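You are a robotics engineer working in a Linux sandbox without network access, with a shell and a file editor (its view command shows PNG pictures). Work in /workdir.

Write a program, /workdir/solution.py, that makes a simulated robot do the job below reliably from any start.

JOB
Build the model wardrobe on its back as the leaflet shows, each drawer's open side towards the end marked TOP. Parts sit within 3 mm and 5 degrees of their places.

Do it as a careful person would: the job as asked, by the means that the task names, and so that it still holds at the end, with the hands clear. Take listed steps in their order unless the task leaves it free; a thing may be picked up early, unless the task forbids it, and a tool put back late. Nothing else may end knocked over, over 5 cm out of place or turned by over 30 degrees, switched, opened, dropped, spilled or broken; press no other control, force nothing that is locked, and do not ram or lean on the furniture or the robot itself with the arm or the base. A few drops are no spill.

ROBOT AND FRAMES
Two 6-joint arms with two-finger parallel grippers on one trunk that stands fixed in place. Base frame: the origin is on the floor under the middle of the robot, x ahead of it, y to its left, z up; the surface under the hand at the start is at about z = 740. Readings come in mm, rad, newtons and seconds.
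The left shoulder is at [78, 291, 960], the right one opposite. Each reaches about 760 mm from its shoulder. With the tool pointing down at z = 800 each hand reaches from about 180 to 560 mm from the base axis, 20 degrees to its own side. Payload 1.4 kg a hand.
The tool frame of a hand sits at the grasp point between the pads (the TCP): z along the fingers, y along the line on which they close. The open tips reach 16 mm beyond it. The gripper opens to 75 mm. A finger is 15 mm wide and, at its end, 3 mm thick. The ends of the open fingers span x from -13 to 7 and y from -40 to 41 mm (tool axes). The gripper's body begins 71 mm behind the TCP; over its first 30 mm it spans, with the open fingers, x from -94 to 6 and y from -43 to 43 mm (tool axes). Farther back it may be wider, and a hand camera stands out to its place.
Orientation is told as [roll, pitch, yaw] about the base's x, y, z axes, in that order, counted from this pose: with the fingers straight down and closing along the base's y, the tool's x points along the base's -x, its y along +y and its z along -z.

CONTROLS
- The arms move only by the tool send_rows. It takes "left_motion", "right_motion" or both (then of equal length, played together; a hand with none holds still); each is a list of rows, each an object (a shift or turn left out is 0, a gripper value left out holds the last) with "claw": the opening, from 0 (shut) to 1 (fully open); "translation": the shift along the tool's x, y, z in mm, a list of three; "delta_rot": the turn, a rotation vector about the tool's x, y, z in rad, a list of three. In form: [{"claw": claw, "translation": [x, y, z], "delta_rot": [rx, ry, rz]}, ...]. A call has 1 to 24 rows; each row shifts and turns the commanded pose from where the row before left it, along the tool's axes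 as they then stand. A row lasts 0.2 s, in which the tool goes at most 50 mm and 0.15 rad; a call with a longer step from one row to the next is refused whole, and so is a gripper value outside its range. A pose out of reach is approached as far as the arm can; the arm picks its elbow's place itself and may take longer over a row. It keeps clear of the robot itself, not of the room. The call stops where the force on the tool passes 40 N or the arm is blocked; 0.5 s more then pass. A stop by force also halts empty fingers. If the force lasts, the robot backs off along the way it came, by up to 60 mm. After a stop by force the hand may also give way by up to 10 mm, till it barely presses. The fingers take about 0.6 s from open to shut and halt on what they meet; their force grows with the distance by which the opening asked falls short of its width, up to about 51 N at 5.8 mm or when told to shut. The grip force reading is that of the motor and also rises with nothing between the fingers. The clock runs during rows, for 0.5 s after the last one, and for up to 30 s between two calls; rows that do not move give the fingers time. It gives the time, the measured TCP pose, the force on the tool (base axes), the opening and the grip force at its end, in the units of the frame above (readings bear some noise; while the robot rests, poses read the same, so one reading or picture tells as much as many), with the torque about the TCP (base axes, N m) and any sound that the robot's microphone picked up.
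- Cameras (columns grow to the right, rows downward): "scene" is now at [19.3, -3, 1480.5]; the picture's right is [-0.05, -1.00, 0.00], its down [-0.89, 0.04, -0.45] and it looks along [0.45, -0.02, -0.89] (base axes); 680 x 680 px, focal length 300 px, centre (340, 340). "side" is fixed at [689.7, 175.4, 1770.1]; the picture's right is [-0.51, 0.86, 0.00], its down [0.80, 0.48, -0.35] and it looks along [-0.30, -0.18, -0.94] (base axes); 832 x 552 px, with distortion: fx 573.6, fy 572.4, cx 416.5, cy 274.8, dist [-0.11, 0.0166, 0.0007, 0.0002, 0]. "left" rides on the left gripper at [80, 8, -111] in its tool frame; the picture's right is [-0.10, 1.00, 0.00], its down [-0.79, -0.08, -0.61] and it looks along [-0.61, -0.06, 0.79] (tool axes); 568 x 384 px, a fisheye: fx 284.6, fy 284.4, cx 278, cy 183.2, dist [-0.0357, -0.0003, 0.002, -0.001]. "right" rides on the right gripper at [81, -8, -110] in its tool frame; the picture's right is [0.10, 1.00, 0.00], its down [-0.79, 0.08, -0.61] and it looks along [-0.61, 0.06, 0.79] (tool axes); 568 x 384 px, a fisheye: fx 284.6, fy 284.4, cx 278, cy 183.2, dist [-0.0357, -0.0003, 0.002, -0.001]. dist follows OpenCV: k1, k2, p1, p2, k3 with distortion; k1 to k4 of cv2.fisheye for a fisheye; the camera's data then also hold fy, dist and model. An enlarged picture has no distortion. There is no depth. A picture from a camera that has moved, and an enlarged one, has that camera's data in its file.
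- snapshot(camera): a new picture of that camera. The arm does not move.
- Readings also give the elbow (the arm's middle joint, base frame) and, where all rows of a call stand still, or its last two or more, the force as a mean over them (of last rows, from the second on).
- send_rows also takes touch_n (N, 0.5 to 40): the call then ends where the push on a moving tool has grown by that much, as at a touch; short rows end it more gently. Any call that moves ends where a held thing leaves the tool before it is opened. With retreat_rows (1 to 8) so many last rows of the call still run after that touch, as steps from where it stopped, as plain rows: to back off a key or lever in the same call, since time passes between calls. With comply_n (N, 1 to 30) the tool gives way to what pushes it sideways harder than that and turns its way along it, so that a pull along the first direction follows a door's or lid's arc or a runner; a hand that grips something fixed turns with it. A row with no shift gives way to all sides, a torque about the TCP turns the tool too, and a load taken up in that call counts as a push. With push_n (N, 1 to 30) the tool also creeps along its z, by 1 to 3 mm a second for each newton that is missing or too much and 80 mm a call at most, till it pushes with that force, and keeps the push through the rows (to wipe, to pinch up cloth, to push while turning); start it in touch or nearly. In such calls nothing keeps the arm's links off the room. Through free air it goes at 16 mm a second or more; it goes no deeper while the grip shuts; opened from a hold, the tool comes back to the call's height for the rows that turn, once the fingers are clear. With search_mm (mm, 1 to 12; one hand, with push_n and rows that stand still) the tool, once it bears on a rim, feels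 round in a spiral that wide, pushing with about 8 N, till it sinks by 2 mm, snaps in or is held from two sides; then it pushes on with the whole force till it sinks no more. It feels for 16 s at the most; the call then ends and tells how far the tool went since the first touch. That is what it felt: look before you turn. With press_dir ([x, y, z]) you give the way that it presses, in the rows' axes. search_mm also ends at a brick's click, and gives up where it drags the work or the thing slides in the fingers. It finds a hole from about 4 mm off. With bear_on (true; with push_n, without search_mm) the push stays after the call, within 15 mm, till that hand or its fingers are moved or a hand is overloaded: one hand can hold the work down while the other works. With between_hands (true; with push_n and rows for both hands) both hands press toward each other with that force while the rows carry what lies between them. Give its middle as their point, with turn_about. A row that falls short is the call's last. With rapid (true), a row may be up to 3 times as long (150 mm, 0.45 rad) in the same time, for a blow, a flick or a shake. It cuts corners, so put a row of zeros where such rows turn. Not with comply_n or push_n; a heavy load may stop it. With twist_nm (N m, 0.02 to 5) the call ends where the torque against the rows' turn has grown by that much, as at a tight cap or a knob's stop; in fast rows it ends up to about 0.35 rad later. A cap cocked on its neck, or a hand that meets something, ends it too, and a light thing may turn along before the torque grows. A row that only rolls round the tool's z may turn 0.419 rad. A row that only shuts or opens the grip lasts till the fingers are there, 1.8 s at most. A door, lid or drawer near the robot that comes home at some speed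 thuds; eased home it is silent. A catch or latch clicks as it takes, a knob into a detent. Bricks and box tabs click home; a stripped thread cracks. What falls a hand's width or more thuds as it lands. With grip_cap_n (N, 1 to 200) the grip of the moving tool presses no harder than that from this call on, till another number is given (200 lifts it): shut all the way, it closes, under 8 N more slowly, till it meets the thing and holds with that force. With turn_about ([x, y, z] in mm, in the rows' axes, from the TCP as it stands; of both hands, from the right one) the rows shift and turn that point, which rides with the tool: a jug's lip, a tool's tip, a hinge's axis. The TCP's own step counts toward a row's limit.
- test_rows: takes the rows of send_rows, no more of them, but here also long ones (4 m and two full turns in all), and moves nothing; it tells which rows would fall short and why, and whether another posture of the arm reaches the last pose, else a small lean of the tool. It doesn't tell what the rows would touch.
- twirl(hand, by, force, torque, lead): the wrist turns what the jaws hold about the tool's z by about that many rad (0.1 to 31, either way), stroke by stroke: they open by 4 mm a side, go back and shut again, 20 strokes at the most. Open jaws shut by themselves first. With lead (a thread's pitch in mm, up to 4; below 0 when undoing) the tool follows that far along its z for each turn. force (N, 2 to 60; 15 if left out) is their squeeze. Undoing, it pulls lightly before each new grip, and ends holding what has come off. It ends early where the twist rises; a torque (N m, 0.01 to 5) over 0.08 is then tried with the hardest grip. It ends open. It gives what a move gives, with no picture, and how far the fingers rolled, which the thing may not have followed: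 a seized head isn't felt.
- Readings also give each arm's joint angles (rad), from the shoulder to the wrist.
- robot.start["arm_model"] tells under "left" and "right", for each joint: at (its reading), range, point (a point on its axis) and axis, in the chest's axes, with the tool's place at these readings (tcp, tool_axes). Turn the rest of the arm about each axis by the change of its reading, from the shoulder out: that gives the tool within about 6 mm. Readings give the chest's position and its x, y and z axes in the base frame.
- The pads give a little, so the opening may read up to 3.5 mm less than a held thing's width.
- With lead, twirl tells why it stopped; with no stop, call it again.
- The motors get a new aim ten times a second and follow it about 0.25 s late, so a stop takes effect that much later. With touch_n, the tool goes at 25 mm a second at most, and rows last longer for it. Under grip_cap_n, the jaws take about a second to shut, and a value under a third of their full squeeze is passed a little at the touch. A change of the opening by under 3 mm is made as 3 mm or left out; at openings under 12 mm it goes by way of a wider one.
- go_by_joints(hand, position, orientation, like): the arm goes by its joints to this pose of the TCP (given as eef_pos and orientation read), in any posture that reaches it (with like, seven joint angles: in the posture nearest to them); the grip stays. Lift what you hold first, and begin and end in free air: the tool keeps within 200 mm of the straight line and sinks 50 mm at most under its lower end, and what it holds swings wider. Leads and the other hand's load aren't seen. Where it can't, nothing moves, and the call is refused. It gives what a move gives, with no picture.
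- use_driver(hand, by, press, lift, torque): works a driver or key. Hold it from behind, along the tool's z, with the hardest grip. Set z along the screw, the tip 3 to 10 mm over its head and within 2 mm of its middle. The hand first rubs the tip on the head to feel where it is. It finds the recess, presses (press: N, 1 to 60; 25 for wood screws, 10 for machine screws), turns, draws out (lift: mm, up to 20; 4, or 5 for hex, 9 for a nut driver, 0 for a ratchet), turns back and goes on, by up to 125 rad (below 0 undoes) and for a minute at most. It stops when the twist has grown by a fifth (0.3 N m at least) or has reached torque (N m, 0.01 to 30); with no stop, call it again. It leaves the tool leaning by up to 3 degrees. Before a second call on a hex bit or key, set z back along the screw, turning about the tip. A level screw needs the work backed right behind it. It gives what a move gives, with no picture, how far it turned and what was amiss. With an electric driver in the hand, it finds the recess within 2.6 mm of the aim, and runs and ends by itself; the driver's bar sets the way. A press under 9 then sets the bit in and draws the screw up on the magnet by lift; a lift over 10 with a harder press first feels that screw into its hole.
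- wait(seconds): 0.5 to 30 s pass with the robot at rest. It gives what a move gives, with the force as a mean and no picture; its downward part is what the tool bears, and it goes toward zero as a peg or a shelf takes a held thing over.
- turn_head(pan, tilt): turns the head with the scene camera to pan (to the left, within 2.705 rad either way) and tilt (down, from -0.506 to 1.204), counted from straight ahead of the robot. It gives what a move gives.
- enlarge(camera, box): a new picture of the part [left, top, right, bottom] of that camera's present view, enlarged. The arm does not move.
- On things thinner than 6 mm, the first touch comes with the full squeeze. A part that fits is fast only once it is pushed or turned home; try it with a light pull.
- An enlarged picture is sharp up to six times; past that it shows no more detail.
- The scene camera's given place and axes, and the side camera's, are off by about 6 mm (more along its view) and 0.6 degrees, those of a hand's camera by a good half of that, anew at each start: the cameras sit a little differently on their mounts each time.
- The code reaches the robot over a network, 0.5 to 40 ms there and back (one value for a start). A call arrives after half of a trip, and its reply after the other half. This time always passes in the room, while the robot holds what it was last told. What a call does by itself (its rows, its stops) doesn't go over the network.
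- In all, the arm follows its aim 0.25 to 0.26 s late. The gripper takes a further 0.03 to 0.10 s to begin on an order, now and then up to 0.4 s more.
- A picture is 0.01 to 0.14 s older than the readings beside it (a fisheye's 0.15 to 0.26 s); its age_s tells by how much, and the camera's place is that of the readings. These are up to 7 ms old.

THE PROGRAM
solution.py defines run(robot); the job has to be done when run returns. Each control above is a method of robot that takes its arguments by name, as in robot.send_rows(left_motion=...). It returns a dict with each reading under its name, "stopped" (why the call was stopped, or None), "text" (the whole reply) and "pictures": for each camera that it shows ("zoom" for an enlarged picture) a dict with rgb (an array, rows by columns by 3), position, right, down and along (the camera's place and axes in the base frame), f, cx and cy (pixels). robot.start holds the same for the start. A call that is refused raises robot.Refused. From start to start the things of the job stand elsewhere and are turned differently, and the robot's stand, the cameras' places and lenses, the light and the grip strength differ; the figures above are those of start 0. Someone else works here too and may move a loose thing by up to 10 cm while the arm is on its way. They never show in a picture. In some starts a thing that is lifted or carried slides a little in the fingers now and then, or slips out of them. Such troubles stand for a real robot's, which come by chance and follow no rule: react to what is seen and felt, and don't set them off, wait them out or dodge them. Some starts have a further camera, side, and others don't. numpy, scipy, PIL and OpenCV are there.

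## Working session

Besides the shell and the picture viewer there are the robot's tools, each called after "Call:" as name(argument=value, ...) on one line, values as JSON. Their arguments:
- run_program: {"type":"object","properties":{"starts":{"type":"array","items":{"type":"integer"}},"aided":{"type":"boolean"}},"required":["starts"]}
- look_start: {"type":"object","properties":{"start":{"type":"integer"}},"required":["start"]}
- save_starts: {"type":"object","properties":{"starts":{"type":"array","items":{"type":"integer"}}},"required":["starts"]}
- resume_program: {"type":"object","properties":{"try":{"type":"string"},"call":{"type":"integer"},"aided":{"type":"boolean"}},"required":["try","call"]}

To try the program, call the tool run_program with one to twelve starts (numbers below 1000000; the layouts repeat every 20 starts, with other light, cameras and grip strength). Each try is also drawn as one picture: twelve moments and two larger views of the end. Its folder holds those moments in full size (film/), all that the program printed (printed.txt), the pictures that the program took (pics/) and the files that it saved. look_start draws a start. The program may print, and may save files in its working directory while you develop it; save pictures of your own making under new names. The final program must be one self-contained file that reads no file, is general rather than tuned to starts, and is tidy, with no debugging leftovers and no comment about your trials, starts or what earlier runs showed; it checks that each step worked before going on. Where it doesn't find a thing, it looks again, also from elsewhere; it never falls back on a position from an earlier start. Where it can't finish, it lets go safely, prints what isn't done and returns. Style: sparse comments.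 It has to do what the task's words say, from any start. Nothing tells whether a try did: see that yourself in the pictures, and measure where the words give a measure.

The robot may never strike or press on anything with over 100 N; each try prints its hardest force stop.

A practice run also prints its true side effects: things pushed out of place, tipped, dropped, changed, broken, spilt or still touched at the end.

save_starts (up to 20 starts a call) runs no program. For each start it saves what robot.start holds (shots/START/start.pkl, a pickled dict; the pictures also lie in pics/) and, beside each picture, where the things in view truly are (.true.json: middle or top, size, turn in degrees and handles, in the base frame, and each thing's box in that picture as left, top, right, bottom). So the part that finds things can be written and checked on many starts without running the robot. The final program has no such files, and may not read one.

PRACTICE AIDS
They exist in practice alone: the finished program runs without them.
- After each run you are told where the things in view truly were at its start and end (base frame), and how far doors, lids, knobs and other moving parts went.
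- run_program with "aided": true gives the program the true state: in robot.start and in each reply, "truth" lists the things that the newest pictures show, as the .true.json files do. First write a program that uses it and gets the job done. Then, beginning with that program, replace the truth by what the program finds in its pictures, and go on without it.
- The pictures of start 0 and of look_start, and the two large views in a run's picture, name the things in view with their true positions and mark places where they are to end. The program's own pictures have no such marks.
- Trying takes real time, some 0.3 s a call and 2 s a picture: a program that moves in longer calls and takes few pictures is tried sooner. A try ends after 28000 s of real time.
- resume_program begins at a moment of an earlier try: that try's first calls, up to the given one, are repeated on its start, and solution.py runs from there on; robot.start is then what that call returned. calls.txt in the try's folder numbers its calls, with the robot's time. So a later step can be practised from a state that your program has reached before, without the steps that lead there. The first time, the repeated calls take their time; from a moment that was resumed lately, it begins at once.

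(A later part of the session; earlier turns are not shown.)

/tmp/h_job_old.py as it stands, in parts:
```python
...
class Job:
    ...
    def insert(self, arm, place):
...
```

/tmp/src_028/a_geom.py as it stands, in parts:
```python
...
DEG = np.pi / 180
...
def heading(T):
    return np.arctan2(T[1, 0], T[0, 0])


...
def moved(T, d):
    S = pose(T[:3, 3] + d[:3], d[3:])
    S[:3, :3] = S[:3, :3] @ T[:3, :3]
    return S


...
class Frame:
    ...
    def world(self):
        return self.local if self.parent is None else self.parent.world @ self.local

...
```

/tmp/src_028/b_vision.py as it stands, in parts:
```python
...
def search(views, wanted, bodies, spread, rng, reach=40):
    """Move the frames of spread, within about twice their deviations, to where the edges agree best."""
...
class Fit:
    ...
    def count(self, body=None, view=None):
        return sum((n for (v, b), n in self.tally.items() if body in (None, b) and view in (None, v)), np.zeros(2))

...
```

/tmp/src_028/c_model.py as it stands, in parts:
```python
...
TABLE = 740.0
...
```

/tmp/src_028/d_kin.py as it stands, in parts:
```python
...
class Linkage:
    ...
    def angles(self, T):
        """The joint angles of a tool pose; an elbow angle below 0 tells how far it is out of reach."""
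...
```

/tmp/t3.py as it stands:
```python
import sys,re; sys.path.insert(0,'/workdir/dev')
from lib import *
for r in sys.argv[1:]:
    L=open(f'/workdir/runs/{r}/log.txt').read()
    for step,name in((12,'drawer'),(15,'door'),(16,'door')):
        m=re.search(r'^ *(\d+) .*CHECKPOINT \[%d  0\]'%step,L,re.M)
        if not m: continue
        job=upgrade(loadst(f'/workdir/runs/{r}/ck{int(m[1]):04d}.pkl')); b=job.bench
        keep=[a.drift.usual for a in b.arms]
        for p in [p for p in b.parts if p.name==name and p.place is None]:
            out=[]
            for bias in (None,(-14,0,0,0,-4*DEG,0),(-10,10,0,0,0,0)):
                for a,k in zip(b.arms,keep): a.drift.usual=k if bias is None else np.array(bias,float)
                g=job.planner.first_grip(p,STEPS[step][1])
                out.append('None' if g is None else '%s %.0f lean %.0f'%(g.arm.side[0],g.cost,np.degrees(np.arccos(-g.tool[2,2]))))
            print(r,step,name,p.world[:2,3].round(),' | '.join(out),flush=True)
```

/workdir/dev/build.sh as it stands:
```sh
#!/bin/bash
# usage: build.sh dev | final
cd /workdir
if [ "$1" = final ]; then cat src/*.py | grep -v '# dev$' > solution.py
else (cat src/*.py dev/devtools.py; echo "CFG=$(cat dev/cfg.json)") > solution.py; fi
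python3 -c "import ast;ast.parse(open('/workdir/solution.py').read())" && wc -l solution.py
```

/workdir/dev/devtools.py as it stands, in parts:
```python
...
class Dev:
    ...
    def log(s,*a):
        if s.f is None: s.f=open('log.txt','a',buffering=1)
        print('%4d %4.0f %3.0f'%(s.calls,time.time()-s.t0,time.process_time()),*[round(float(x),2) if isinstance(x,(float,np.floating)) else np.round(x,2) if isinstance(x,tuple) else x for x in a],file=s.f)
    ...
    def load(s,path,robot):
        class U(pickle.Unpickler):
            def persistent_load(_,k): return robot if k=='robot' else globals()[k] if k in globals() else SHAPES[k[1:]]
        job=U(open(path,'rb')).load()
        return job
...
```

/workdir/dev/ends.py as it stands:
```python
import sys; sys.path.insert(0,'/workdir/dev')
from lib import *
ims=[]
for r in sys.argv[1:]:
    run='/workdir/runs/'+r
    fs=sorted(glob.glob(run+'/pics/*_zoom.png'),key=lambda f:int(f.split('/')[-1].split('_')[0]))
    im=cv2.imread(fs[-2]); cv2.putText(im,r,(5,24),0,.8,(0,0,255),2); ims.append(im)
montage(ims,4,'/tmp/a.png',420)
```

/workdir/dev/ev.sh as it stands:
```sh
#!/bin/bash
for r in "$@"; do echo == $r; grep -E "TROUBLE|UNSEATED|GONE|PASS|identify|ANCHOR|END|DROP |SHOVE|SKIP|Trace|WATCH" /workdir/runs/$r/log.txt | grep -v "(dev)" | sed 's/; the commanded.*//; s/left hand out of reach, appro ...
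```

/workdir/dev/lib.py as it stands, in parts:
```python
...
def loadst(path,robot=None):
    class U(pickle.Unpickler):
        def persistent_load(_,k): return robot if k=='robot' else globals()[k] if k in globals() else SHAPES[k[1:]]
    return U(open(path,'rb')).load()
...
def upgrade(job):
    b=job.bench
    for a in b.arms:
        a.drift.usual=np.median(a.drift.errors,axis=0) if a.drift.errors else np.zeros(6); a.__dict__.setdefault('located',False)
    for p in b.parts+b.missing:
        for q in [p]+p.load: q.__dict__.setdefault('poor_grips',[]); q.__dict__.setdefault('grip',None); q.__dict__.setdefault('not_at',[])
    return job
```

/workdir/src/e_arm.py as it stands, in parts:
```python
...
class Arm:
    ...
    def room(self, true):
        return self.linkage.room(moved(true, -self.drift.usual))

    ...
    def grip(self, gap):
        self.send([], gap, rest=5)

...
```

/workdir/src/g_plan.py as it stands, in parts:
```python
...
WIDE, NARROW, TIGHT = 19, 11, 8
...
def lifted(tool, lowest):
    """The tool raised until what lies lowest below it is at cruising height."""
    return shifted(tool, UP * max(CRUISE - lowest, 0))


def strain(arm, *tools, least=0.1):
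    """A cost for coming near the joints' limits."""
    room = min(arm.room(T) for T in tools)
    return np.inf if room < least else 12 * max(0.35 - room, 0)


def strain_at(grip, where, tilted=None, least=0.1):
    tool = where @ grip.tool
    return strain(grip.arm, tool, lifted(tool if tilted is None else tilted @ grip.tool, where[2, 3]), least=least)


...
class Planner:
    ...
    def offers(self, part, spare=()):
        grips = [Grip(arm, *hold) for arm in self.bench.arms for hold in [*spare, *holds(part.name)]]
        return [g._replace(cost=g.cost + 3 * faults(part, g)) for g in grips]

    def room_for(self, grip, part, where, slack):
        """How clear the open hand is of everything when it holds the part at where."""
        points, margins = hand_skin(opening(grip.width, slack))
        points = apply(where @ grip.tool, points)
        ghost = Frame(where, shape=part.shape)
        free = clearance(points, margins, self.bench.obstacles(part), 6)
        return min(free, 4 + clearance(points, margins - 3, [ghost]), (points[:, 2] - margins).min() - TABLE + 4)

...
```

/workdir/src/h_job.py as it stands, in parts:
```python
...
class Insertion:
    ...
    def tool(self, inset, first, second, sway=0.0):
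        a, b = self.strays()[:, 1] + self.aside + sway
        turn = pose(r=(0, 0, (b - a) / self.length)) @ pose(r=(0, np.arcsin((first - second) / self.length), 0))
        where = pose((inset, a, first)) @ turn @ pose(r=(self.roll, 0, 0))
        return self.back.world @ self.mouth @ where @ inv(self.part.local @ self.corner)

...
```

```bash
cd /workdir && cat > /tmp/t4.py <<'E'
import sys,re; sys.path.insert(0,'/workdir/dev')
from lib import *
for r in ['028_start48','028_start50']:
    L=open(f'/workdir/runs/{r}/log.txt').read()
    m=re.search(r'^ *(\d+) .*CHECKPOINT \[14  0\]',L,re.M)
    job=upgrade(loadst(f'/workdir/runs/{r}/ck{int(m[1]):04d}.pkl')); b=job.bench; arm=b.arms[1]
    p=next(p for p in b.parts if p.name=='drawer' and p.place is None)
    print(r,p.world[:2,3],heading(p.world)/DEG,arm.drift.usual*[1,1,1,57,57,57])
    for bias in (arm.drift.usual,np.array((-14,0,0,0,-4*DEG,0))):
        arm.drift.usual=bias
        gs=sorted([g for g in job.planner.offers(p) if g.arm is arm],key=lambda g:-arm.room(p.world@g.tool))[:4]
        for g in gs:
            T=p.world@g.tool; Lf=lifted(T,TABLE)
            print('  ',g.tool[:3,2].round(2),g.width,'room %.2f lifted %.2f'%(arm.room(T),arm.room(Lf)),arm.linkage.angles(moved(T,-bias)),'clear %.1f'%job.planner.room_for(g,p,p.world,WIDE))
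print(arm.linkage.upper,arm.linkage.fore,arm.linkage.drop,arm.linkage.wrist,arm.linkage.base,arm.linkage.step)
E
OMP_NUM_THREADS=1 timeout 300 python3 /tmp/t4.py; python3 - <<'E'
import json,glob
for d in sorted(glob.glob('/workdir/shots/*'),key=lambda d:int(d.split('/')[-1])):
    f=glob.glob(d+'/pics/*scene*.true.json') or glob.glob(d+'/*scene*.true.json')
    t=json.load(open(f[0])); 
    it=t if isinstance(t,list) else t.get('things',t)
    out=[]
    for x in it:
        if 'drawer' in x.get('name','') and 'side' not in x['name']:
            p=x.get('middle') or x.get('top'); out.append((round(p[0]),round(p[1]),x.get('turn',x.get('turned'))))
    print(d.split('/')[-1],max(out))
E
```

```text
028_start48 [ 724.86 -342.21] -119.28701553393435 [ -3.   -14.46  -0.9    1.35   3.28  -4.1 ]
   [ 0.    0.87 -0.5 ] 31.8 room 0.64 lifted 0.52 [ 0.06 -0.47  0.94 -1.53 -0.44 -0.24] clear 6.0
   [ 0.    0.77 -0.64] 31.8 room 0.36 lifted 0.06 [ 0.04 -0.4   0.66 -1.14 -0.37 -0.3 ] clear 6.0
   [ 0.    0.64 -0.77] 31.8 room -0.35 lifted -0.54 [ 0.02 -0.1  -0.05 -0.56 -0.3  -0.34] clear 6.0
   [ 0.    0.34 -0.94] 31.8 room -0.64 lifted -0.64 [ 0.03 -0.08 -0.08 -0.22 -0.18  2.7 ] clear 5.6
   [ 0.    0.87 -0.5 ] 31.8 room 0.25 lifted -0.12 [ 0.04 -0.33  0.55 -1.13 -0.47 -0.3 ] clear 6.0
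   [ 0.    0.77 -0.64] 31.8 room -0.41 lifted -0.58 [ 0.02 -0.06 -0.11 -0.57 -0.39 -0.36] clear 6.0
   [ 0.    0.5  -0.87] 31.8 room -0.60 lifted -0.61 [ 0.03 -0.04 -0.14 -0.22 -0.26  2.66] clear 4.2
   [ 0.    0.64 -0.77] 31.8 room -0.63 lifted -0.63 [ 0.05 -0.28  0.47 -0.74 -0.35  2.69] clear 3.4
028_start50 [ 700.71 -377.64] -58.02458618832225 [ 7.37  4.04  0.24 -2.93 -1.35  2.62]
   [ 0.    0.87 -0.5 ] 31.8 room 0.57 lifted 0.40 [-0.28 -0.47  0.87 -1.27  0.69  0.43] clear 6.0
   [ 0.    0.77 -0.64] 31.8 room 0.24 lifted -0.32 [-0.25 -0.37  0.54 -0.86  0.59  0.52] clear 6.0
   [ 0.87  0.   -0.5 ] 7.5 room -0.05 lifted -0.42 [ 0.04 -0.21  0.25 -0.65 -0.84 -0.83] clear 6.0
   [ 0.77 -0.   -0.64] 7.5 room -0.08 lifted -0.33 [ 0.1  -0.17  0.33 -0.57 -0.73  2.14] clear 4.1
   [ 0.    0.87 -0.5 ] 31.8 room 0.19 lifted -0.32 [-0.26 -0.31  0.49 -0.97  0.67  0.51] clear 6.0
   [ 0.87 -0.   -0.5 ] 7.5 room -0.25 lifted -0.30 [ 0.12 -0.05  0.24 -0.74 -0.9   2.31] clear 3.5
   [ 0.    0.64 -0.77] 31.8 room -0.37 lifted -0.38 [-0.28 -0.22  0.32 -0.55  0.48 -2.43] clear 3.4
   [ 0.77 -0.   -0.64] 7.5 room -0.39 lifted -0.48 [ 0.1   0.04 -0.09 -0.36 -0.75  2.22] clear 4.1
263.9823857760212 252.26117418263155 73.99591236095479 [ -43.97   -0.05 -166.32] [  59.9 -300.   960.2] 20.003249735980415Traceback (most recent call last):
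  File "<stdin>", line 9, in <module>
TypeError: 'NoneType' object is not subscriptable
```

```bash
cd /workdir && python3 - <<'E'
def sub(f,a,b,n=1):
    s=open(f).read(); assert s.count(a)>=1,(f,a); assert n==0 or s.count(a)==n,(f,a,s.count(a)); open(f,'w').write(s.replace(a,b))
P='src/g_plan.py'
sub(P,'''    tool = where @ grip.tool
    return strain(grip.arm, tool, lifted(tool if tilted is None else tilted @ grip.tool, where[2, 3]), least=least)
''','''    """The strain of a grip on a part at where and on the way up; at a pinch the way up from the table may fall short."""
    low = strain(grip.arm, where @ grip.tool, least=least)
    if low == np.inf:
        return low
    high = lifted((where if tilted is None else tilted) @ grip.tool, where[2, 3])
    cost = max(low, strain(grip.arm, high, least=least))
    return 12 + strain(grip.arm, high, least=-0.4) if cost == np.inf and tilted is None else cost
''')
E
OMP_NUM_THREADS=1 timeout 550 python3 /tmp/t3.py 028_start48 028_start50 027_start41 | grep drawer; sed -i 's/"limit": *[0-9]*/"limit":5000/' dev/cfg.json; cat dev/cfg.json; dev/build.sh dev; df -h /workdir | tail -1
```

```text
028_start48 12 drawer [ 545. -437.] r 8 lean 10 | r 15 lean 30 | r 11 lean 20
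028_start48 12 drawer [ 412. -464.] r 1 lean 10 | r 2 lean 20 | r 1 lean 10
028_start48 12 drawer [ 726. -343.] r 28 lean 60 | r 50 lean 60 | r 30 lean 60
028_start50 12 drawer [ 289. -395.] r 1 lean 10 | r 3 lean 20 | r 1 lean 10
028_start50 12 drawer [ 516. -383.] r 2 lean 20 | r 2 lean 20 | r 2 lean 20
028_start50 12 drawer [ 701. -378.] r 27 lean 60 | r 49 lean 60 | r 30 lean 60
027_start41 12 drawer [ 620. -510.] r 18 lean 60 | r 20 lean 60 | r 18 lean 60
027_start41 12 drawer [ 295. -496.] r 2 lean 10 | r 2 lean 20 | r 1 lean 10
027_start41 12 drawer [ 328. -389.] r 5 lean 10 | r 6 lean 20 | r 4 lean 10
{"limit":5000}
2696 solution.py
/dev/vda        252G   16G   66G  20% /
```

Call:
run_program(starts=[68,46,52,53])

```text
start 68: the program ran to its end; ended at 1611 s after 1345 calls; force stops 0; side effects: none; picture: runs/029_start68/film.png
truly, at the start (base frame, mm): grooved back panel middle [385.0, -12.0, 747.0], turned -98.0 degrees; hanging bay side middle [463.0, 145.0, 782.0], turned -90.0 degrees; drawer bay side middle [463.0, -225.0, 782.0], turned -90.0 degrees; model floor board middle [463.0, 185.0, 782.0], turned -90.0 degrees; model roof board middle [463.0, 225.0, 782.0], turned -90.0 degrees; model divider middle [463.0, -185.0, 782.0], turned -90.0 degrees; model clothes rail middle [465.0, 414.0, 762.0], turned -90.0 degrees; long model shelf middle [387.0, 265.0, 774.0], turned -90.0 degrees; long model shelf middle [539.0, 265.0, 774.0], turned -90.0 degrees; short model shelf middle [390.0, -265.0, 774.0], turned -90.0 degrees; short model shelf middle [536.0, -265.0, 774.0], turned -90.0 degrees; short model shelf middle [390.0, -305.0, 774.0], turned -90.0 degrees; short model shelf middle [536.0, -305.0,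 774.0], turned -90.0 degrees; model drawer insert middle [417.0, -456.0, 776.0], turned -51.0 degrees; model drawer insert middle [729.0, -334.0, 776.0], turned -119.0 degrees; model drawer insert middle [548.0, -428.0, 776.0], turned 56.0 degrees
truly, at the end (base frame, mm): grooved back panel middle [362.0, -18.0, 747.0], turned -97.0 degrees; hanging bay side middle [375.0, 89.0, 782.0], turned -97.0 degrees; drawer bay side middle [348.0, -125.0, 782.0], turned -97.0 degrees; model floor board middle [248.0, -4.0, 782.0], turned -7.0 degrees; model roof board middle [476.0, -32.0, 782.0], turned -7.0 degrees; model divider middle [360.0, -40.0, 782.0], turned -97.0 degrees; model clothes rail middle [410.0, 19.0, 788.0], turned 173.0 degrees; long model shelf middle [442.0, 15.0, 781.0], turned 173.0 degrees; long model shelf middle [298.0, 33.0, 781.0], turned 173.0 degrees; short model shelf middle [419.0, -90.0, 781.0], turned -7.0 degrees; short model shelf middle [329.0, -79.0, 781.0], turned -7.0 degrees; short model shelf middle [373.0, -85.0, 781.0], turned -7.0 degrees; short model shelf middle [286.0, -73.0, 781.0], turned -7.0 degrees; model drawer insert middle [351.0, -82.0, 791.0], turned -97.0 degrees; model drawer insert middle [264.0, -71.0, 791.0], turned -97.0 degrees; model drawer insert middle [307.0, -76.0, 791.0], turned -97.0 degrees
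Setback: the left arm stopped in row 7 (left hand): the held thing left the tool; the commanded pose is now the measured one.
The wardrobe is built.

start 46: the program ran to its end; ended at 1601 s after 1271 calls; force stops 0; side effects: none; picture: runs/029_start46/film.png
truly, at the start (base frame, mm): grooved back panel middle [445.0, -26.0, 747.0], turned -90.0 degrees; hanging bay side middle [463.0, 145.0, 782.0], turned -90.0 degrees; drawer bay side middle [463.0, -225.0, 782.0], turned -90.0 degrees; model floor board middle [463.0, 185.0, 782.0], turned -90.0 degrees; model roof board middle [463.0, 225.0, 782.0], turned -90.0 degrees; model divider middle [463.0, -185.0, 782.0], turned -90.0 degrees; model clothes rail middle [465.0, 414.0, 762.0], turned -90.0 degrees; long model shelf middle [387.0, 265.0, 774.0], turned -90.0 degrees; long model shelf middle [539.0, 265.0, 774.0], turned -90.0 degrees; short model shelf middle [390.0, -265.0, 774.0], turned -90.0 degrees; short model shelf middle [536.0, -265.0, 774.0], turned -90.0 degrees; short model shelf middle [390.0, -305.0, 774.0], turned -90.0 degrees; short model shelf middle [536.0, -305.0, 774.0], turned -90.0 degrees; model drawer insert middle [282.0, -301.0, 776.0], turned -22.0 degrees; model drawer insert middle [657.0, -368.0, 776.0], turned 120.0 degrees; model drawer insert middle [563.0, -505.0, 776.0], turned 31.0 degrees
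truly, at the end (base frame, mm): grooved back panel middle [366.0, -24.0, 747.0], turned -90.0 degrees; hanging bay side middle [366.0, 83.0, 782.0], turned -90.0 degrees; drawer bay side middle [365.0, -132.0, 782.0], turned -90.0 degrees; model floor board middle [251.0, -24.0, 782.0], turned 0.0 degrees; model roof board middle [480.0, -24.0, 782.0], turned 0.0 degrees; model divider middle [365.0, -46.0, 782.0], turned -90.0 degrees; model clothes rail middle [408.0, 18.0, 788.0], turned 180.0 degrees; long model shelf middle [441.0, 18.0, 781.0], turned 180.0 degrees; long model shelf middle [295.0, 19.0, 781.0], turned 180.0 degrees; short model shelf middle [430.0, -89.0, 781.0], turned 0.0 degrees; short model shelf middle [296.0, -89.0, 781.0], turned 0.0 degrees; short model shelf middle [384.0, -89.0, 781.0], turned 0.0 degrees; short model shelf middle [340.0, -89.0, 781.0], turned 0.0 degrees; model drawer insert middle [361.0, -89.0, 791.0], turned -90.0 degrees; model drawer insert middle [274.0, -88.0, 791.0], turned -90.0 degrees; model drawer insert middle [318.0, -88.0, 791.0], turned -90.0 degrees
Setback: the drawer side leans.
The wardrobe is built.

start 52: the program ran to its end; ended at 1507 s after 1263 calls; force stops 0; side effects: none; picture: runs/029_start52/film.png
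truly, at the start (base frame, mm): grooved back panel middle [409.0, -17.0, 747.0], turned -97.0 degrees; hanging bay side middle [463.0, 145.0, 782.0], turned -90.0 degrees; drawer bay side middle [463.0, -225.0, 782.0], turned -90.0 degrees; model floor board middle [463.0, 185.0, 782.0], turned -90.0 degrees; model roof board middle [463.0, 225.0, 782.0], turned -90.0 degrees; model divider middle [463.0, -185.0, 782.0], turned -90.0 degrees; model clothes rail middle [465.0, 414.0, 762.0], turned -90.0 degrees; long model shelf middle [387.0, 265.0, 774.0], turned -90.0 degrees; long model shelf middle [539.0, 265.0, 774.0], turned -90.0 degrees; short model shelf middle [390.0, -265.0, 774.0], turned -90.0 degrees; short model shelf middle [536.0, -265.0, 774.0], turned -90.0 degrees; short model shelf middle [390.0, -305.0, 774.0], turned -90.0 degrees; short model shelf middle [536.0, -305.0, 774.0], turned -90.0 degrees; model drawer insert middle [432.0, -436.0, 776.0], turned 75.0 degrees; model drawer insert middle [638.0, -451.0, 776.0], turned -75.0 degrees; model drawer insert middle [680.0, -240.0, 776.0], turned -31.0 degrees
truly, at the end (base frame, mm): grooved back panel middle [377.0, -21.0, 747.0], turned -97.0 degrees; hanging bay side middle [390.0, 86.0, 782.0], turned -97.0 degrees; drawer bay side middle [363.0, -128.0, 782.0], turned -97.0 degrees; model floor board middle [263.0, -6.0, 782.0], turned -7.0 degrees; model roof board middle [490.0, -35.0, 782.0], turned -7.0 degrees; model divider middle [374.0, -43.0, 782.0], turned -97.0 degrees; model clothes rail middle [425.0, 16.0, 788.0], turned 173.0 degrees; long model shelf middle [457.0, 13.0, 781.0], turned 173.0 degrees; long model shelf middle [313.0, 30.0, 781.0], turned 173.0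 degrees; short model shelf middle [433.0, -93.0, 781.0], turned -7.0 degrees; short model shelf middle [344.0, -82.0, 781.0], turned -7.0 degrees; short model shelf middle [387.0, -87.0, 781.0], turned -7.0 degrees; short model shelf middle [300.0, -76.0, 781.0], turned -7.0 degrees; model drawer insert middle [365.0, -84.0, 791.0], turned -97.0 degrees; model drawer insert middle [278.0, -73.0, 791.0], turned -97.0 degrees; model drawer insert middle [322.0, -79.0, 791.0], turned -97.0 degrees
The wardrobe is built.

start 53: the program ran to its end; ended at 1523 s after 1268 calls; force stops 0; side effects: none; picture: runs/029_start53/film.png
truly, at the start (base frame, mm): grooved back panel middle [406.0, -17.0, 747.0], turned -85.0 degrees; hanging bay side middle [413.0, 145.0, 782.0], turned -90.0 degrees; drawer bay side middle [413.0, -225.0, 782.0], turned -90.0 degrees; model floor board middle [413.0, 185.0, 782.0], turned -90.0 degrees; model roof board middle [413.0, 225.0, 782.0], turned -90.0 degrees; model divider middle [413.0, -185.0, 782.0], turned -90.0 degrees; model clothes rail middle [415.0, 414.0, 762.0], turned -90.0 degrees; long model shelf middle [337.0, 265.0, 774.0], turned -90.0 degrees; long model shelf middle [489.0, 265.0, 774.0], turned -90.0 degrees; short model shelf middle [340.0, -265.0, 774.0], turned -90.0 degrees; short model shelf middle [486.0, -265.0, 774.0], turned -90.0 degrees; short model shelf middle [340.0, -305.0, 774.0], turned -90.0 degrees; short model shelf middle [486.0, -305.0, 774.0], turned -90.0 degrees; model drawer insert middle [382.0, -379.0, 776.0], turned 7.0 degrees; model drawer insert middle [242.0, -482.0, 776.0], turned -38.0 degrees; model drawer insert middle [577.0, -443.0, 776.0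], turned -175.0 degrees
truly, at the end (base frame, mm): grooved back panel middle [363.0, -22.0, 747.0], turned -85.0 degrees; hanging bay side middle [354.0, 85.0, 782.0], turned -85.0 degrees; drawer bay side middle [372.0, -130.0, 782.0], turned -85.0 degrees; model floor board middle [249.0, -32.0, 782.0], turned 5.0 degrees; model roof board middle [477.0, -13.0, 782.0], turned 5.0 degrees; model divider middle [365.0, -44.0, 782.0], turned -85.0 degrees; model clothes rail middle [402.0, 24.0, 788.0], turned -175.0 degrees; long model shelf middle [434.0, 27.0, 781.0], turned -175.0 degrees; long model shelf middle [290.0, 14.0, 781.0], turned -175.0 degrees; short model shelf middle [433.0, -81.0, 781.0], turned 5.0 degrees; short model shelf middle [344.0, -89.0, 781.0], turned 5.0 degrees; short model shelf middle [388.0, -85.0, 781.0], turned 4.0 degrees; short model shelf middle [300.0, -92.0, 781.0], turned 5.0 degrees; model drawer insert middle [277.0, -94.0, 791.0], turned -85.0 degrees; model drawer insert middle [365.0, -87.0, 791.0], turned -85.0 degrees; model drawer insert middle [321.0, -91.0, 791.0], turned -85.0 degrees
Setback: the drawer side leans.
Setback: the hand camera's picture doesn't match the bench.
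The wardrobe is built.
```

```bash
cd /workdir; python3 dev/ends.py 029_start68 029_start46 029_start52 029_start53; W=120 dev/ev.sh 029_start68 029_start46 029_start52 029_start53; for r in 68 46 52 53; do echo == $r; grep -E "settle door|door eased|door down|feel|set down|PLAN door" runs/029_start$r/log.txt | cut -c1-5,15-170; done
```

```text
== 029_start68
 168 46 TROUBLE the left arm stopped in row 7 (left hand): the held thing left the tool
1345 2042 END rss 266
== 029_start46
 219 53 TROUBLE the drawer side leans 
1271 2103 END rss 265
== 029_start52
 42 30 ANCHOR False [ 1.6 0.9 -0.1 0. -0.01 -0. ] ["row 1 (row 1: the arm would meet the robot's body; short by 3.0 mm a
1263 1985 END rss 265
== 029_start53
 255 51 TROUBLE the drawer side leans 
 992 143 TROUBLE the hand camera's picture doesn't match the bench 
1268 2002 END rss 272
== 68
 203 set down 4 [-0.8   1.55  2.55  0.21  0.38 -0.02]
 206 set down -1.5 [ 0.27  0.64  0.51  0.14  0.15 -0.07]
 299 set down 4 [ 0.41  1.78  3.91  0.43 -0.01  0.26]
 302 set down -1.5 [ 1.38  0.34  0.55  0.2  -0.16  0.15]
 914 set down 4 [ 1.41  2.62  4.09  0.04  0.31 -0.22]
 917 set down -1.5 [ 2.44  2.17  0.9   0.1   0.12 -0.14]
1036 set down 12 [ 0.86  4.43 11.88  0.3   0.41  0.19]
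1037 feel [ 0.79  0.41 -1.16 -0.    0.01  0.  ] 5.16 746.52 [-0.1 -1.1  0.2]
1038 feel [ 0.42  0.31 -0.63 -0.01  0.   -0.11] 3.47 743.06 [-0.3  0.2  0.4]
1039 feel [-0.03  0.6   0.62  0.09  0.07 -0.1 ] 2.75 740.24 [ 1.5 -0.1  2. ]
1040 feel [0.45 0.7  4.12 0.07 0.02 0.01] 0.5 739.75 [-0.4  0.   5. ]
1041 feel [ 0.63  0.71  7.62  0.02 -0.08 -0.06] 0.5 739.28 [-1.3 -0.3  7.6]
1157 set down 12 [-0.16  3.01 11.88  0.22  0.19 -1.31]
1158 feel [ 0.36  2.18 -1.93  0.4  -0.17 -0.16] 5.93 745.69 [-0.6  0.1 -0.5]
1159 feel [-0.    1.46 -1.95  0.41  0.13 -0.26] 4.03 741.47 [-0.7  0.1 -0.1]
1160 feel [ 0.91  1.35  1.16  0.42 -0.01 -0.3 ] 0.89 740.66 [-0.6  0.6  1.2]
1161 feel [ 1.97  0.38  4.51 -0.03 -0.28 -0.35] 0.65 740.27 [-0.9  0.2  1.7]
1162 feel [ 2.94 -0.24  7.85 -0.7  -0.5  -0.27] 0.66 739.46 [-0.9  0.3  4. ]
1235 PLAN door left 1.94 [  2.55 -14.65  25.67] [-0.17  0.   -0.98] [-0. -1.  0.]
1285 door down [-0.04 -0.31 -8.61 -0.76 -0.28 -5.66] [-0.41  0.    0.29 -0.  ] [ 1.6 -1.   1.1]
1289 settle door [  1. 130.] [ 0.32  0.17 -0.02  0.04  0.09  0.1 ]
1294 PLAN door left 2.0 [ -2.55 -14.65  25.67] [ 0.17  0.   -0.98] [0. 1. 0.]
1334 door down [-0.07 -1.   -7.92 -1.02 -1.42 -7.07] [-0.63  0.    0.32 -0.  ] [ 1.5 -0.9  0.1]
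1338 settle door [  0.99 115.  ] [-0.24 -1.33 -0.16  0.03 -0.1  -0.19]
== 46
 168 set down 4 [0.61 2.16 2.57 0.17 0.06 0.07]
 171 set down -1.5 [0.33 1.76 0.22 0.26 0.11 0.27]
 336 set down 4 [-0.5   1.03  1.91  0.29 -0.    0.29]
 339 set down -1.5 [ 0.25 -1.91  1.48 -0.46 -0.17 -0.11]
 342 set down -2.5 [ 0.32 -1.84  1.26 -0.43 -0.15 -0.12]
 345 set down -3.5 [ 0.33 -1.79  1.23 -0.44 -0.13 -0.1 ]
 348 set down -4.5 [ 0.21 -1.66  1.1  -0.37 -0.08 -0.1 ]
 877 set down 12 [ 1.02  1.88 11.43  0.32 -0.03  0.22]
 878 feel [-0.95  1.32 -1.    0.43  0.35  0.08] 5.0 745.92 [ 0.  -0.2  0.2]
 879 feel [-1.02  0.99 -0.21  0.35  0.45  0.07] 3.21 742.76 [-0.1 -0.2 -0.8]
 880 feel [-0.42  0.36  1.    0.3   0.36  0.06] 2.79 740.0 [ 0.1 -0.4  2.3]
 881 feel [0.32 1.1  4.69 0.21 0.4  0.05] 0.3 739.76 [-1.2  1.2  5.6]
 882 feel [-0.2  -0.02  8.22  0.    0.38 -0.01] 0.47 739.43 [0.4 1.6 9.5]
 972 set down 4 [ 0.22 -0.2   3.78 -0.01  0.25  0.44]
 975 set down -1.5 [ 0.67 -0.23  2.9   0.28  0.06  0.24]
 978 set down -2.5 [ 1.21 -0.71  2.88  0.3  -0.04 -0.57]
 981 set down -3.5 [ 1.53 -0.87  2.58  0.17 -0.08 -0.41]
 984 set down -4.5 [ 1.81 -1.18  2.35  0.09 -0.15 -0.18]
1152 PLAN door left 2.86 [  2.55 -14.65  25.67] [-0.17  0.   -0.98] [-0. -1.  0.]
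1207 door down [-0.   -0.44 -8.32 -0.6  -0.08 -7.99] [-0.39  0.    0.21  0.  ] [ 1.4 -0.4  0.7]
1211 settle door [ 0.98 94.  ] [ 0.45  0.16  0.19 -0.19  0.07  0.15]
1216 PLAN door left 1.91 [ -2.55 -14.65  25.67] [ 0.17  0.   -0.98] [0. 1. 0.]
1260 door down [ 0.56  1.58 -7.36 -0.12  0.86 -8.08] [-0.46  0.    0.22 -0.  ] [1.4 0.3 0.8]
1264 settle door [  0.96 109.  ] [-0.09 -1.11  0.21 -0.22  0.02 -0.07]
== 52
 175 set down 4 [0.46 0.94 3.05 0.26 0.14 0.03]
 178 set down -1.5 [ 0.68  0.47 -0.03  0.18  0.05  0.05]
 288 set down 4 [-2.71  1.2   1.36  0.22  0.61 -0.06]
 291 set down -1.5 [ 1.71 -1.19  0.39 -0.18 -0.32  0.13]
 956 set down 4 [ 0.9  -1.98  2.3  -0.58  0.09 -0.25]
 959 set down -1.5 [ 0.74 -1.54  1.82 -0.63 -0.12 -0.04]
 962 set down -2.5 [ 0.82 -1.37  1.53 -0.24 -0.3  -0.19]
 965 set down -3.5 [ 0.8  -1.28  1.42 -0.22 -0.32 -0.25]
 968 set down -4.5 [ 0.94 -1.16  1.32 -0.13 -0.33 -0.22]
1073 set down 12 [-0.62  1.33 10.79 -0.08  0.36  0.2 ]
1074 feel [-0.07  0.36 -0.4  -0.01 -0.01 -0.  ] 4.4 746.13 [ 0.1  0.2 -1. ]
1075 feel [-1.03 -0.05  0.03  0.05  0.26 -0.1 ] 3.57 742.4 [-0.4 -0.8 -1.2]
1076 feel [-0.32  1.08  2.39  0.11  0.31  0.08] 1.65 740.72 [-0.8 -0.2  1.5]
1077 feel [ 0.75 -1.22  5.61 -0.26 -0.14  0.14] 0.78 740.17 [-0.1  0.3  3. ]
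1132 PLAN door left 3.2 [  2.55 -14.65  25.67] [-0.17  0.   -0.98] [-0. -1.  0.]
1184 door down [ 0.19 -0.06 -8.6  -0.15  0.19 -8.6 ] [-0.18  0.    0.17  0.  ] [ 0.3 -0.2  1. ]
1188 settle door [  0.99 193.  ] [-0.02 -0.   -0.28  0.32  0.18 -0.  ]
1193 PLAN door left 1.88 [ -2.55 -14.65  25.67] [ 0.17  0.   -0.98] [0. 1. 0.]
1252 door down [ 0.34  1.73 -6.91  0.07  0.13 -8.81] [-0.21  0.    0.05  0.  ] [ 0.5 -0.7  2.1]
1256 settle door [  0.96 117.  ] [-0.14 -0.83 -0.09 -0.05 -0.08 -0.33]
== 53
 202 set down 4 [ 1.38  0.82  2.98 -0.24  0.02  0.29]
 205 set down -1.5 [-0.42  0.27  0.43  0.05  0.08  0.09]
 359 set down 4 [-0.4   1.58  3.86  0.15  0.06  0.14]
 362 set down -1.5 [-0.69  0.9   0.7   0.07  0.18  0.06]
1121 PLAN door left 7.21 [ -1.   -14.65  24.7 ] [ 0.  0. -1.] [0. 1. 0.]
1146 set down 4 [-1.46 -0.98  2.86 -0.6   0.14 -0.09]
1149 set down -1.5 [-1.34 -1.28  0.23 -0.59  0.06 -0.09]
1152 PLAN door left 1.58 [  2.55 -14.65  25.67] [-0.17  0.   -0.98] [-0. -1.  0.]
1197 door down [-0.08 -0.57 -8.56 -0.86 -0.19 -6.97] [-0.47 -0.    0.3  -0.  ] [ 0.9 -0.3  0.7]
1201 settle door [  0.98 121.  ] [ 0.38  0.3   0.06 -0.02  0.06  0.16]
1206 PLAN door right 10.49 [ -6.55 -14.65  25.46] [ 0.64  0.   -0.77] [0. 1. 0.]
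1257 door down [ 0.12  1.45 -7.6  -0.04  1.18 -7.78] [-0.31  0.   -0.15  0.  ] [-0.3 -1.5 -0.1]
1261 settle door [ 1. 93.] [ 0.07 -1.22  0.17 -0.1  -0.08 -0.05]
```

View /tmp/a.png

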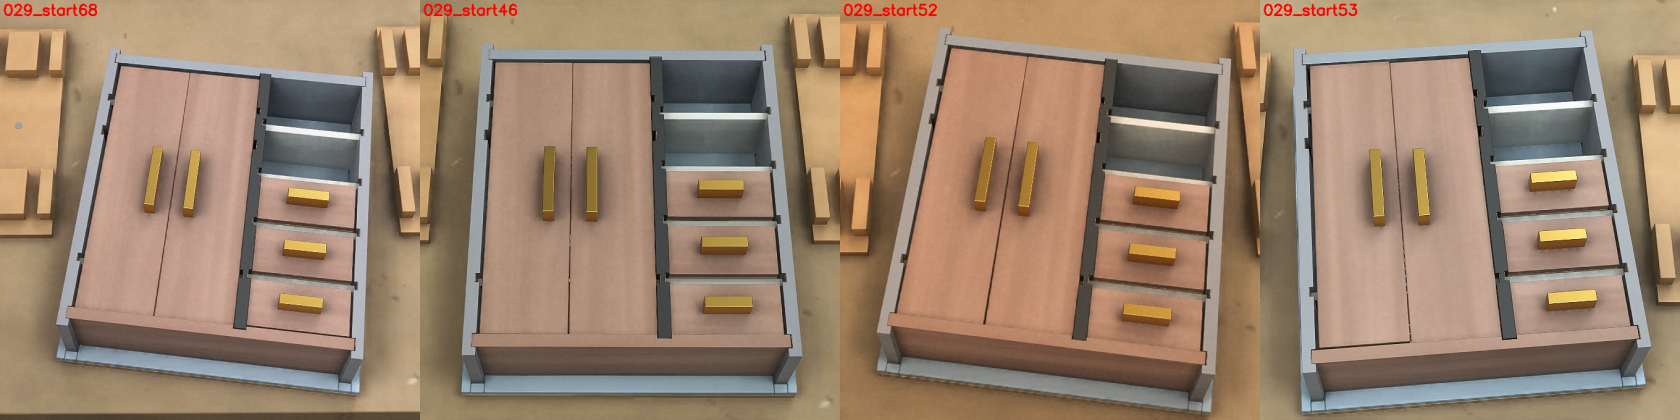

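```bash
cd /workdir && for p in "46 219" "53 255"; do set -- $p; echo == $p; awk -v n=$2 '$1>n-45 && $1<=n+45' runs/029_start$1/log.txt | grep -v -E "improve|obs top|built" | cut -c1-5,15-190; done; awk '$1>=25 && $1<=50' runs/029_start52/log.txt | grep -v -E "improve|obs top|built" | cut -c1-5,15-260
```

```text
== 46 219
 181 pick roof 34.57 [  0.95 141.  ] [  1.    -0.48 -65.57  -0.54  -0.08  -0.03]
 185 pick roof 0 [  0.9 140. ] [ -0.52  -1.11 -36.38  -0.1   -0.14   0.01]
 188 pick roof 0 [  0.85 152.  ] [-0.55  0.28  0.81  0.12  0.13  0.11]
 190 gripped 8.4
 194 lifted [  0.94 131.  ] [ 0.2   0.09 -1.34 -0.13  0.07 -0.01]
 197 hover [  4.47   9.23  24.11   1.88 -21.14  32.19]
 201 line up [ 7  6 21] [  7.22   5.62   5.75   4.63 -22.87  19.71] [-0.32 -0.4  -0.13 -0.45] [-1.6 -0.8 -0.9]
 204 line up [ 7 -6  9] [  6.93   5.04  -7.14   4.24 -24.15   7.52] [-0.26 -0.33 -0.13 -0.44] [ 0.2  0.7 -1.4]
 209 wipe -1 0.5 [  1.19   0.3  -11.28  -3.12 -29.16   3.3 ] [-1.89 -0.31 -0.18 -0.53] [-0.1 -0.6 -1.6]
 219 line up [-1.3 -6.   5. ] [ 4.52  2.59 -8.55 -4.56  0.46  1.71] [-8.91  0.46 -0.1  -0.48] [ 0.2 -1.2 -1.4]
 219 TROUBLE the drawer side leans 
 219 CHECKPOINT [2 1]
 239 straighten [-0.35  0.08  0.59  0.03 -0.14 -0.05] [ 1.5 -1.8  0. ]
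 245 CHECKPOINT [2 0]
 249 hover [  0.56   3.4   27.36  -2.3  -29.04  41.04]
 255 line up [ 7  6 21] [  6.74   5.04   4.71   4.55 -22.79  18.79] [ 0.07  0.39 -0.18 -0.49] [ 0.6  1.4 -1.1]
 258 line up [ 7 -6  9] [  6.76   5.    -4.3    4.47 -23.7   10.  ] [ 0.08  0.4  -0.2  -0.47] [ 0.6  0.3 -0.8]
 263 wipe -1 0.5 [  1.28   0.37 -11.89  -1.58 -28.43   2.68] [-0.46  0.42 -0.21 -0.49] [ 2.4  0.3 -0.8]
== 53 255
 215 pick roof 34.57 [  1. 138.] [  1.     3.79 -63.14   0.05  -0.71  -0.24]
 218 pick roof 0 [  0.97 179.  ] [ -0.22  -1.33 -36.4   -0.15  -0.24  -0.11]
 222 pick roof 0 [ 0.98 86.  ] [-0.23 -0.73 -0.5  -0.01 -0.09 -0.08]
 224 gripped 8.5
 228 lifted [  0.97 117.  ] [ 0.52  0.24 -0.84  0.53  0.07 -0.07]
 232 hover [ 5.75 -1.76 26.02  3.04 27.22 36.32]
 239 line up [ 7  6 21] [ 6.6  -3.52  4.72  3.38 26.51 18.84] [-0.39  0.34  0.33 -0.48] [ 1.5  0.6 -1.5]
 243 line up [ 7 -6  9] [ 7.48 -3.95 -4.62  4.14 27.07 10.42] [-0.3   0.29  0.33 -0.51] [-1.8 -2.1 -0.8]
 248 wipe 1 0.5 [ 1.47  0.   -8.46 -1.85 31.26  6.44] [-0.36  0.41  0.24 -0.49] [-2.8 -0.3 -1.8]
 252 line up [-1.3 -6.   5. ] [ 0.08 -0.35 -5.21 -2.45 -0.01  5.46] [-2.    0.31  0.27 -0.48] [ 2.1  0.5 -1.1]
 255 work in [-1.3 -8.  -5. ] [-0. -0.] [  1.73  -0.28 -11.06  -7.14  -1.38  -7.68] [-8.63  0.28  0.2  -0.49] [-1.2 -1.3 -1.4]
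 255 TROUBLE the drawer side leans 
 255 CHECKPOINT [2 1]
 277 straighten [-0.55  0.46  0.76  5.23 -0.07  0.01] [-0.3 -1.3  0.7]
 280 straighten [-0.46  0.18  0.24  0.02  0.09  0.06] [ 0.2  1.2 -0.1]
 286 CHECKPOINT [2 0]
 290 hover [ 1.83 -6.04 28.01 -0.22 20.9  38.66]
 295 line up [ 7  6 21] [ 7.17 -2.16  5.26  4.53 26.51 20.28] [ 0.04  0.31  0.3  -0.47] [-0.9 -0.8 -1.2]
 298 line up [ 7 -6  9] [ 7.46 -3.69 -6.    4.8  25.56  9.16] [ 0.12  0.35  0.32 -0.49] [ 1.7  1.2 -1.2]
  39 rim 12.5
  40 pulled [ 3.5 -0.5 -0.5] [-34.64  -5.83   1.34  -0.01  -0.05   0.  ] [-16.61  -0.82   1.86  -0.     0.05  -0.01]
  42 ANCHOR False [ 1.6   0.9  -0.1   0.   -0.01 -0.  ] ["left hand out of reach, approached as far as the arm can: row 1 (row 1: the arm would meet the robot's body; short by 3.0 mm and 0.0 rad)"]
  46 pull [-17.93   0.34   0.  ] -7.29
  50 CHECKPOINT [0 0]
  50 PLAN hanging side left 1.51 [-1.   0.  55.9] [ 0.  0. -1.] [0. 1. 0.]
```

Call:
run_program(starts=[55,56,57,70])

```text
start 55: the program ran to its end; ended at 2913 s after 2407 calls; force stops 0; side effects: none; picture: runs/030_start55/film.png
truly, at the start (base frame, mm): grooved back panel middle [408.0, -25.0, 747.0], turned -91.0 degrees; hanging bay side middle [463.0, 145.0, 782.0], turned -90.0 degrees; drawer bay side middle [463.0, -225.0, 782.0], turned -90.0 degrees; model floor board middle [463.0, 185.0, 782.0], turned -90.0 degrees; model roof board middle [463.0, 225.0, 782.0], turned -90.0 degrees; model divider middle [463.0, -185.0, 782.0], turned -90.0 degrees; model clothes rail middle [465.0, 414.0, 762.0], turned -90.0 degrees; long model shelf middle [387.0, 265.0, 774.0], turned -90.0 degrees; long model shelf middle [539.0, 265.0, 774.0], turned -90.0 degrees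; short model shelf middle [390.0, -265.0, 774.0], turned -90.0 degrees; short model shelf middle [536.0, -265.0, 774.0], turned -90.0 degrees; short model shelf middle [390.0, -305.0, 774.0], turned -90.0 degrees; short model shelf middle [536.0, -305.0, 774.0], turned -90.0 degrees; model drawer insert middle [305.0, -398.0, 776.0], turned 29.0 degrees; model drawer insert middle [585.0, -482.0, 776.0], turned 67.0 degrees; model drawer insert middle [499.0, -387.0, 776.0], turned -179.0 degrees
truly, at the end (base frame, mm): grooved back panel middle [366.0, -24.0, 747.0], turned -91.0 degrees; hanging bay side middle [368.0, 84.0, 782.0], turned -91.0 degrees; drawer bay side middle [364.0, -132.0, 782.0], turned -91.0 degrees; model floor board middle [252.0, -21.0, 782.0], turned -1.0 degrees; model roof board middle [481.0, -26.0, 782.0], turned -1.0 degrees; model divider middle [366.0, -46.0, 782.0], turned -91.0 degrees; model clothes rail middle [410.0, 18.0, 788.0], turned 179.0 degrees; long model shelf middle [442.0, 18.0, 781.0], turned 179.0 degrees; long model shelf middle [297.0, 20.0, 781.0], turned 179.0 degrees; short model shelf middle [430.0, -90.0, 781.0], turned -1.0 degrees; short model shelf middle [340.0, -88.0, 781.0], turned -1.0 degrees; short model shelf middle [384.0, -89.0, 781.0], turned -1.0 degrees; short model shelf middle [296.0, -87.0, 781.0], turned -1.0 degrees; model drawer insert middle [318.0, -87.0, 791.0], turned -91.0 degrees; model drawer insert middle [273.0, -86.0, 791.0], turned -91.0 degrees; model drawer insert middle [362.0, -88.0, 791.0], turned -91.0 degrees
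Not done: door, door.

start 56: the program ran to its end; ended at 1475 s after 1248 calls; force stops 0; side effects: none; picture: runs/030_start56/film.png
truly, at the start (base frame, mm): grooved back panel middle [426.0, -29.0, 747.0], turned -89.0 degrees; hanging bay side middle [413.0, 145.0, 782.0], turned -90.0 degrees; drawer bay side middle [413.0, -225.0, 782.0], turned -90.0 degrees; model floor board middle [413.0, 185.0, 782.0], turned -90.0 degrees; model roof board middle [413.0, 225.0, 782.0], turned -90.0 degrees; model divider middle [413.0, -185.0, 782.0], turned -90.0 degrees; model clothes rail middle [415.0, 414.0, 762.0], turned -90.0 degrees; long model shelf middle [337.0, 265.0, 774.0], turned -90.0 degrees; long model shelf middle [489.0, 265.0, 774.0], turned -90.0 degrees; short model shelf middle [340.0, -265.0, 774.0], turned -90.0 degrees; short model shelf middle [486.0, -265.0, 774.0], turned -90.0 degrees; short model shelf middle [340.0, -305.0, 774.0], turned -90.0 degrees; short model shelf middle [486.0, -305.0, 774.0], turned -90.0 degrees; model drawer insert middle [576.0, -460.0, 776.0], turned 116.0 degrees; model drawer insert middle [374.0, -497.0, 776.0], turned -102.0 degrees; model drawer insert middle [396.0, -352.0, 776.0], turned 166.0 degrees
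truly, at the end (base frame, mm): grooved back panel middle [366.0, -26.0, 747.0], turned -91.0 degrees; hanging bay side middle [367.0, 82.0, 782.0], turned -91.0 degrees; drawer bay side middle [364.0, -134.0, 782.0], turned -91.0 degrees; model floor board middle [251.0, -24.0, 782.0], turned -1.0 degrees; model roof board middle [480.0, -28.0, 782.0], turned -1.0 degrees; model divider middle [365.0, -48.0, 782.0], turned -91.0 degrees; model clothes rail middle [409.0, 16.0, 788.0], turned 179.0 degrees; long model shelf middle [441.0, 16.0, 781.0], turned 179.0 degrees; long model shelf middle [296.0, 18.0, 781.0], turned 179.0 degrees; short model shelf middle [430.0, -91.0, 781.0], turned -1.0 degrees; short model shelf middle [384.0, -91.0, 781.0], turned -1.0 degrees; short model shelf middle [295.0, -89.0, 781.0], turned -1.0 degrees; short model shelf middle [339.0, -90.0, 781.0], turned -1.0 degrees; model drawer insert middle [274.0, -89.0, 791.0], turned -91.0 degrees; model drawer insert middle [317.0, -89.0, 791.0], turned -91.0 degrees; model drawer insert middle [361.0, -90.0, 791.0], turned -91.0 degrees
The wardrobe is built.

start 57: the program ran to its end; ended at 1373 s after 1140 calls; force stops 0; side effects: none; picture: runs/030_start57/film.png
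truly, at the start (base frame, mm): grooved back panel middle [418.0, -16.0, 747.0], turned -94.0 degrees; hanging bay side middle [463.0, 145.0, 782.0], turned -90.0 degrees; drawer bay side middle [463.0, -225.0, 782.0], turned -90.0 degrees; model floor board middle [463.0, 185.0, 782.0], turned -90.0 degrees; model roof board middle [463.0, 225.0, 782.0], turned -90.0 degrees; model divider middle [463.0, -185.0, 782.0], turned -90.0 degrees; model clothes rail middle [465.0, 414.0, 762.0], turned -90.0 degrees; long model shelf middle [387.0, 265.0, 774.0], turned -90.0 degrees; long model shelf middle [539.0, 265.0, 774.0], turned -90.0 degrees; short model shelf middle [390.0, -265.0, 774.0], turned -90.0 degrees; short model shelf middle [536.0, -265.0, 774.0], turned -90.0 degrees; short model shelf middle [390.0, -305.0, 774.0], turned -90.0 degrees; short model shelf middle [536.0, -305.0, 774.0], turned -90.0 degrees; model drawer insert middle [342.0, -529.0, 776.0], turned 15.0 degrees; model drawer insert middle [478.0, -387.0, 776.0], turned -133.0 degrees; model drawer insert middle [501.0, -515.0, 776.0], turned 149.0 degrees
truly, at the end (base frame, mm): grooved back panel middle [368.0, -22.0, 747.0], turned -94.0 degrees; hanging bay side middle [376.0, 86.0, 782.0], turned -94.0 degrees; drawer bay side middle [361.0, -129.0, 782.0], turned -94.0 degrees; model floor board middle [254.0, -14.0, 782.0], turned -4.0 degrees; model roof board middle [483.0, -30.0, 782.0], turned -4.0 degrees; model divider middle [367.0, -44.0, 782.0], turned -94.0 degrees; model clothes rail middle [414.0, 18.0, 788.0], turned 176.0 degrees; long model shelf middle [446.0, 16.0, 781.0], turned 176.0 degrees; long model shelf middle [301.0, 25.0, 781.0], turned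 176.0 degrees; short model shelf middle [428.0, -91.0, 781.0], turned -4.0 degrees; short model shelf middle [338.0, -84.0, 781.0], turned -4.0 degrees; short model shelf middle [382.0, -88.0, 781.0], turned -4.0 degrees; short model shelf middle [294.0, -81.0, 781.0], turned -4.0 degrees; model drawer insert middle [273.0, -80.0, 791.0], turned -94.0 degrees; model drawer insert middle [316.0, -83.0, 791.0], turned -94.0 degrees; model drawer insert middle [360.0, -86.0, 791.0], turned -94.0 degrees
The wardrobe is built.

start 70: the program ran to its end; ended at 3112 s after 2625 calls; force stops 0; side effects: none; picture: runs/030_start70/film.png
truly, at the start (base frame, mm): grooved back panel middle [408.0, -22.0, 747.0], turned -91.0 degrees; hanging bay side middle [463.0, 145.0, 782.0], turned -90.0 degrees; drawer bay side middle [463.0, -225.0, 782.0], turned -90.0 degrees; model floor board middle [463.0, 185.0, 782.0], turned -90.0 degrees; model roof board middle [463.0, 225.0, 782.0], turned -90.0 degrees; model divider middle [463.0, -185.0, 782.0], turned -90.0 degrees; model clothes rail middle [465.0, 414.0, 762.0], turned -90.0 degrees; long model shelf middle [387.0, 265.0, 774.0], turned -90.0 degrees; long model shelf middle [539.0, 265.0, 774.0], turned -90.0 degrees; short model shelf middle [390.0, -265.0, 774.0], turned -90.0 degrees; short model shelf middle [536.0, -265.0, 774.0], turned -90.0 degrees; short model shelf middle [390.0, -305.0, 774.0], turned -90.0 degrees; short model shelf middle [536.0, -305.0, 774.0], turned -90.0 degrees; model drawer insert middle [508.0, -388.0, 776.0], turned 149.0 degrees; model drawer insert middle [281.0, -398.0, 776.0], turned -42.0 degrees; model drawer insert middle [692.0, -384.0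, 776.0], turned -59.0 degrees
truly, at the end (base frame, mm): grooved back panel middle [365.0, -24.0, 747.0], turned -91.0 degrees; hanging bay side middle [367.0, 84.0, 782.0], turned -91.0 degrees; drawer bay side middle [363.0, -132.0, 782.0], turned -91.0 degrees; model floor board middle [250.0, -21.0, 782.0], turned -1.0 degrees; model roof board middle [480.0, -26.0, 782.0], turned -1.0 degrees; model divider middle [365.0, -46.0, 782.0], turned -91.0 degrees; model clothes rail middle [409.0, 18.0, 788.0], turned 179.0 degrees; long model shelf middle [441.0, 18.0, 781.0], turned 179.0 degrees; long model shelf middle [296.0, 21.0, 781.0], turned 179.0 degrees; short model shelf middle [295.0, -86.0, 781.0], turned -2.0 degrees; short model shelf middle [429.0, -90.0, 781.0], turned -1.0 degrees; short model shelf middle [339.0, -88.0, 781.0], turned -2.0 degrees; short model shelf middle [383.0, -88.0, 781.0], turned -2.0 degrees; model drawer insert middle [316.0, -87.0, 791.0], turned -91.0 degrees; model drawer insert middle [361.0, -88.0, 791.0], turned -91.0 degrees; model drawer insert middle [272.0, -86.0, 791.0], turned -91.0 degrees
Setback: the right arm stopped in row 9 (right hand): the held thing left the tool; the commanded pose is now the measured one.
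Setback: the short shelf is not where it was.
Setback: the dropped short shelf is not to be made out.
Not done: door, door.
```

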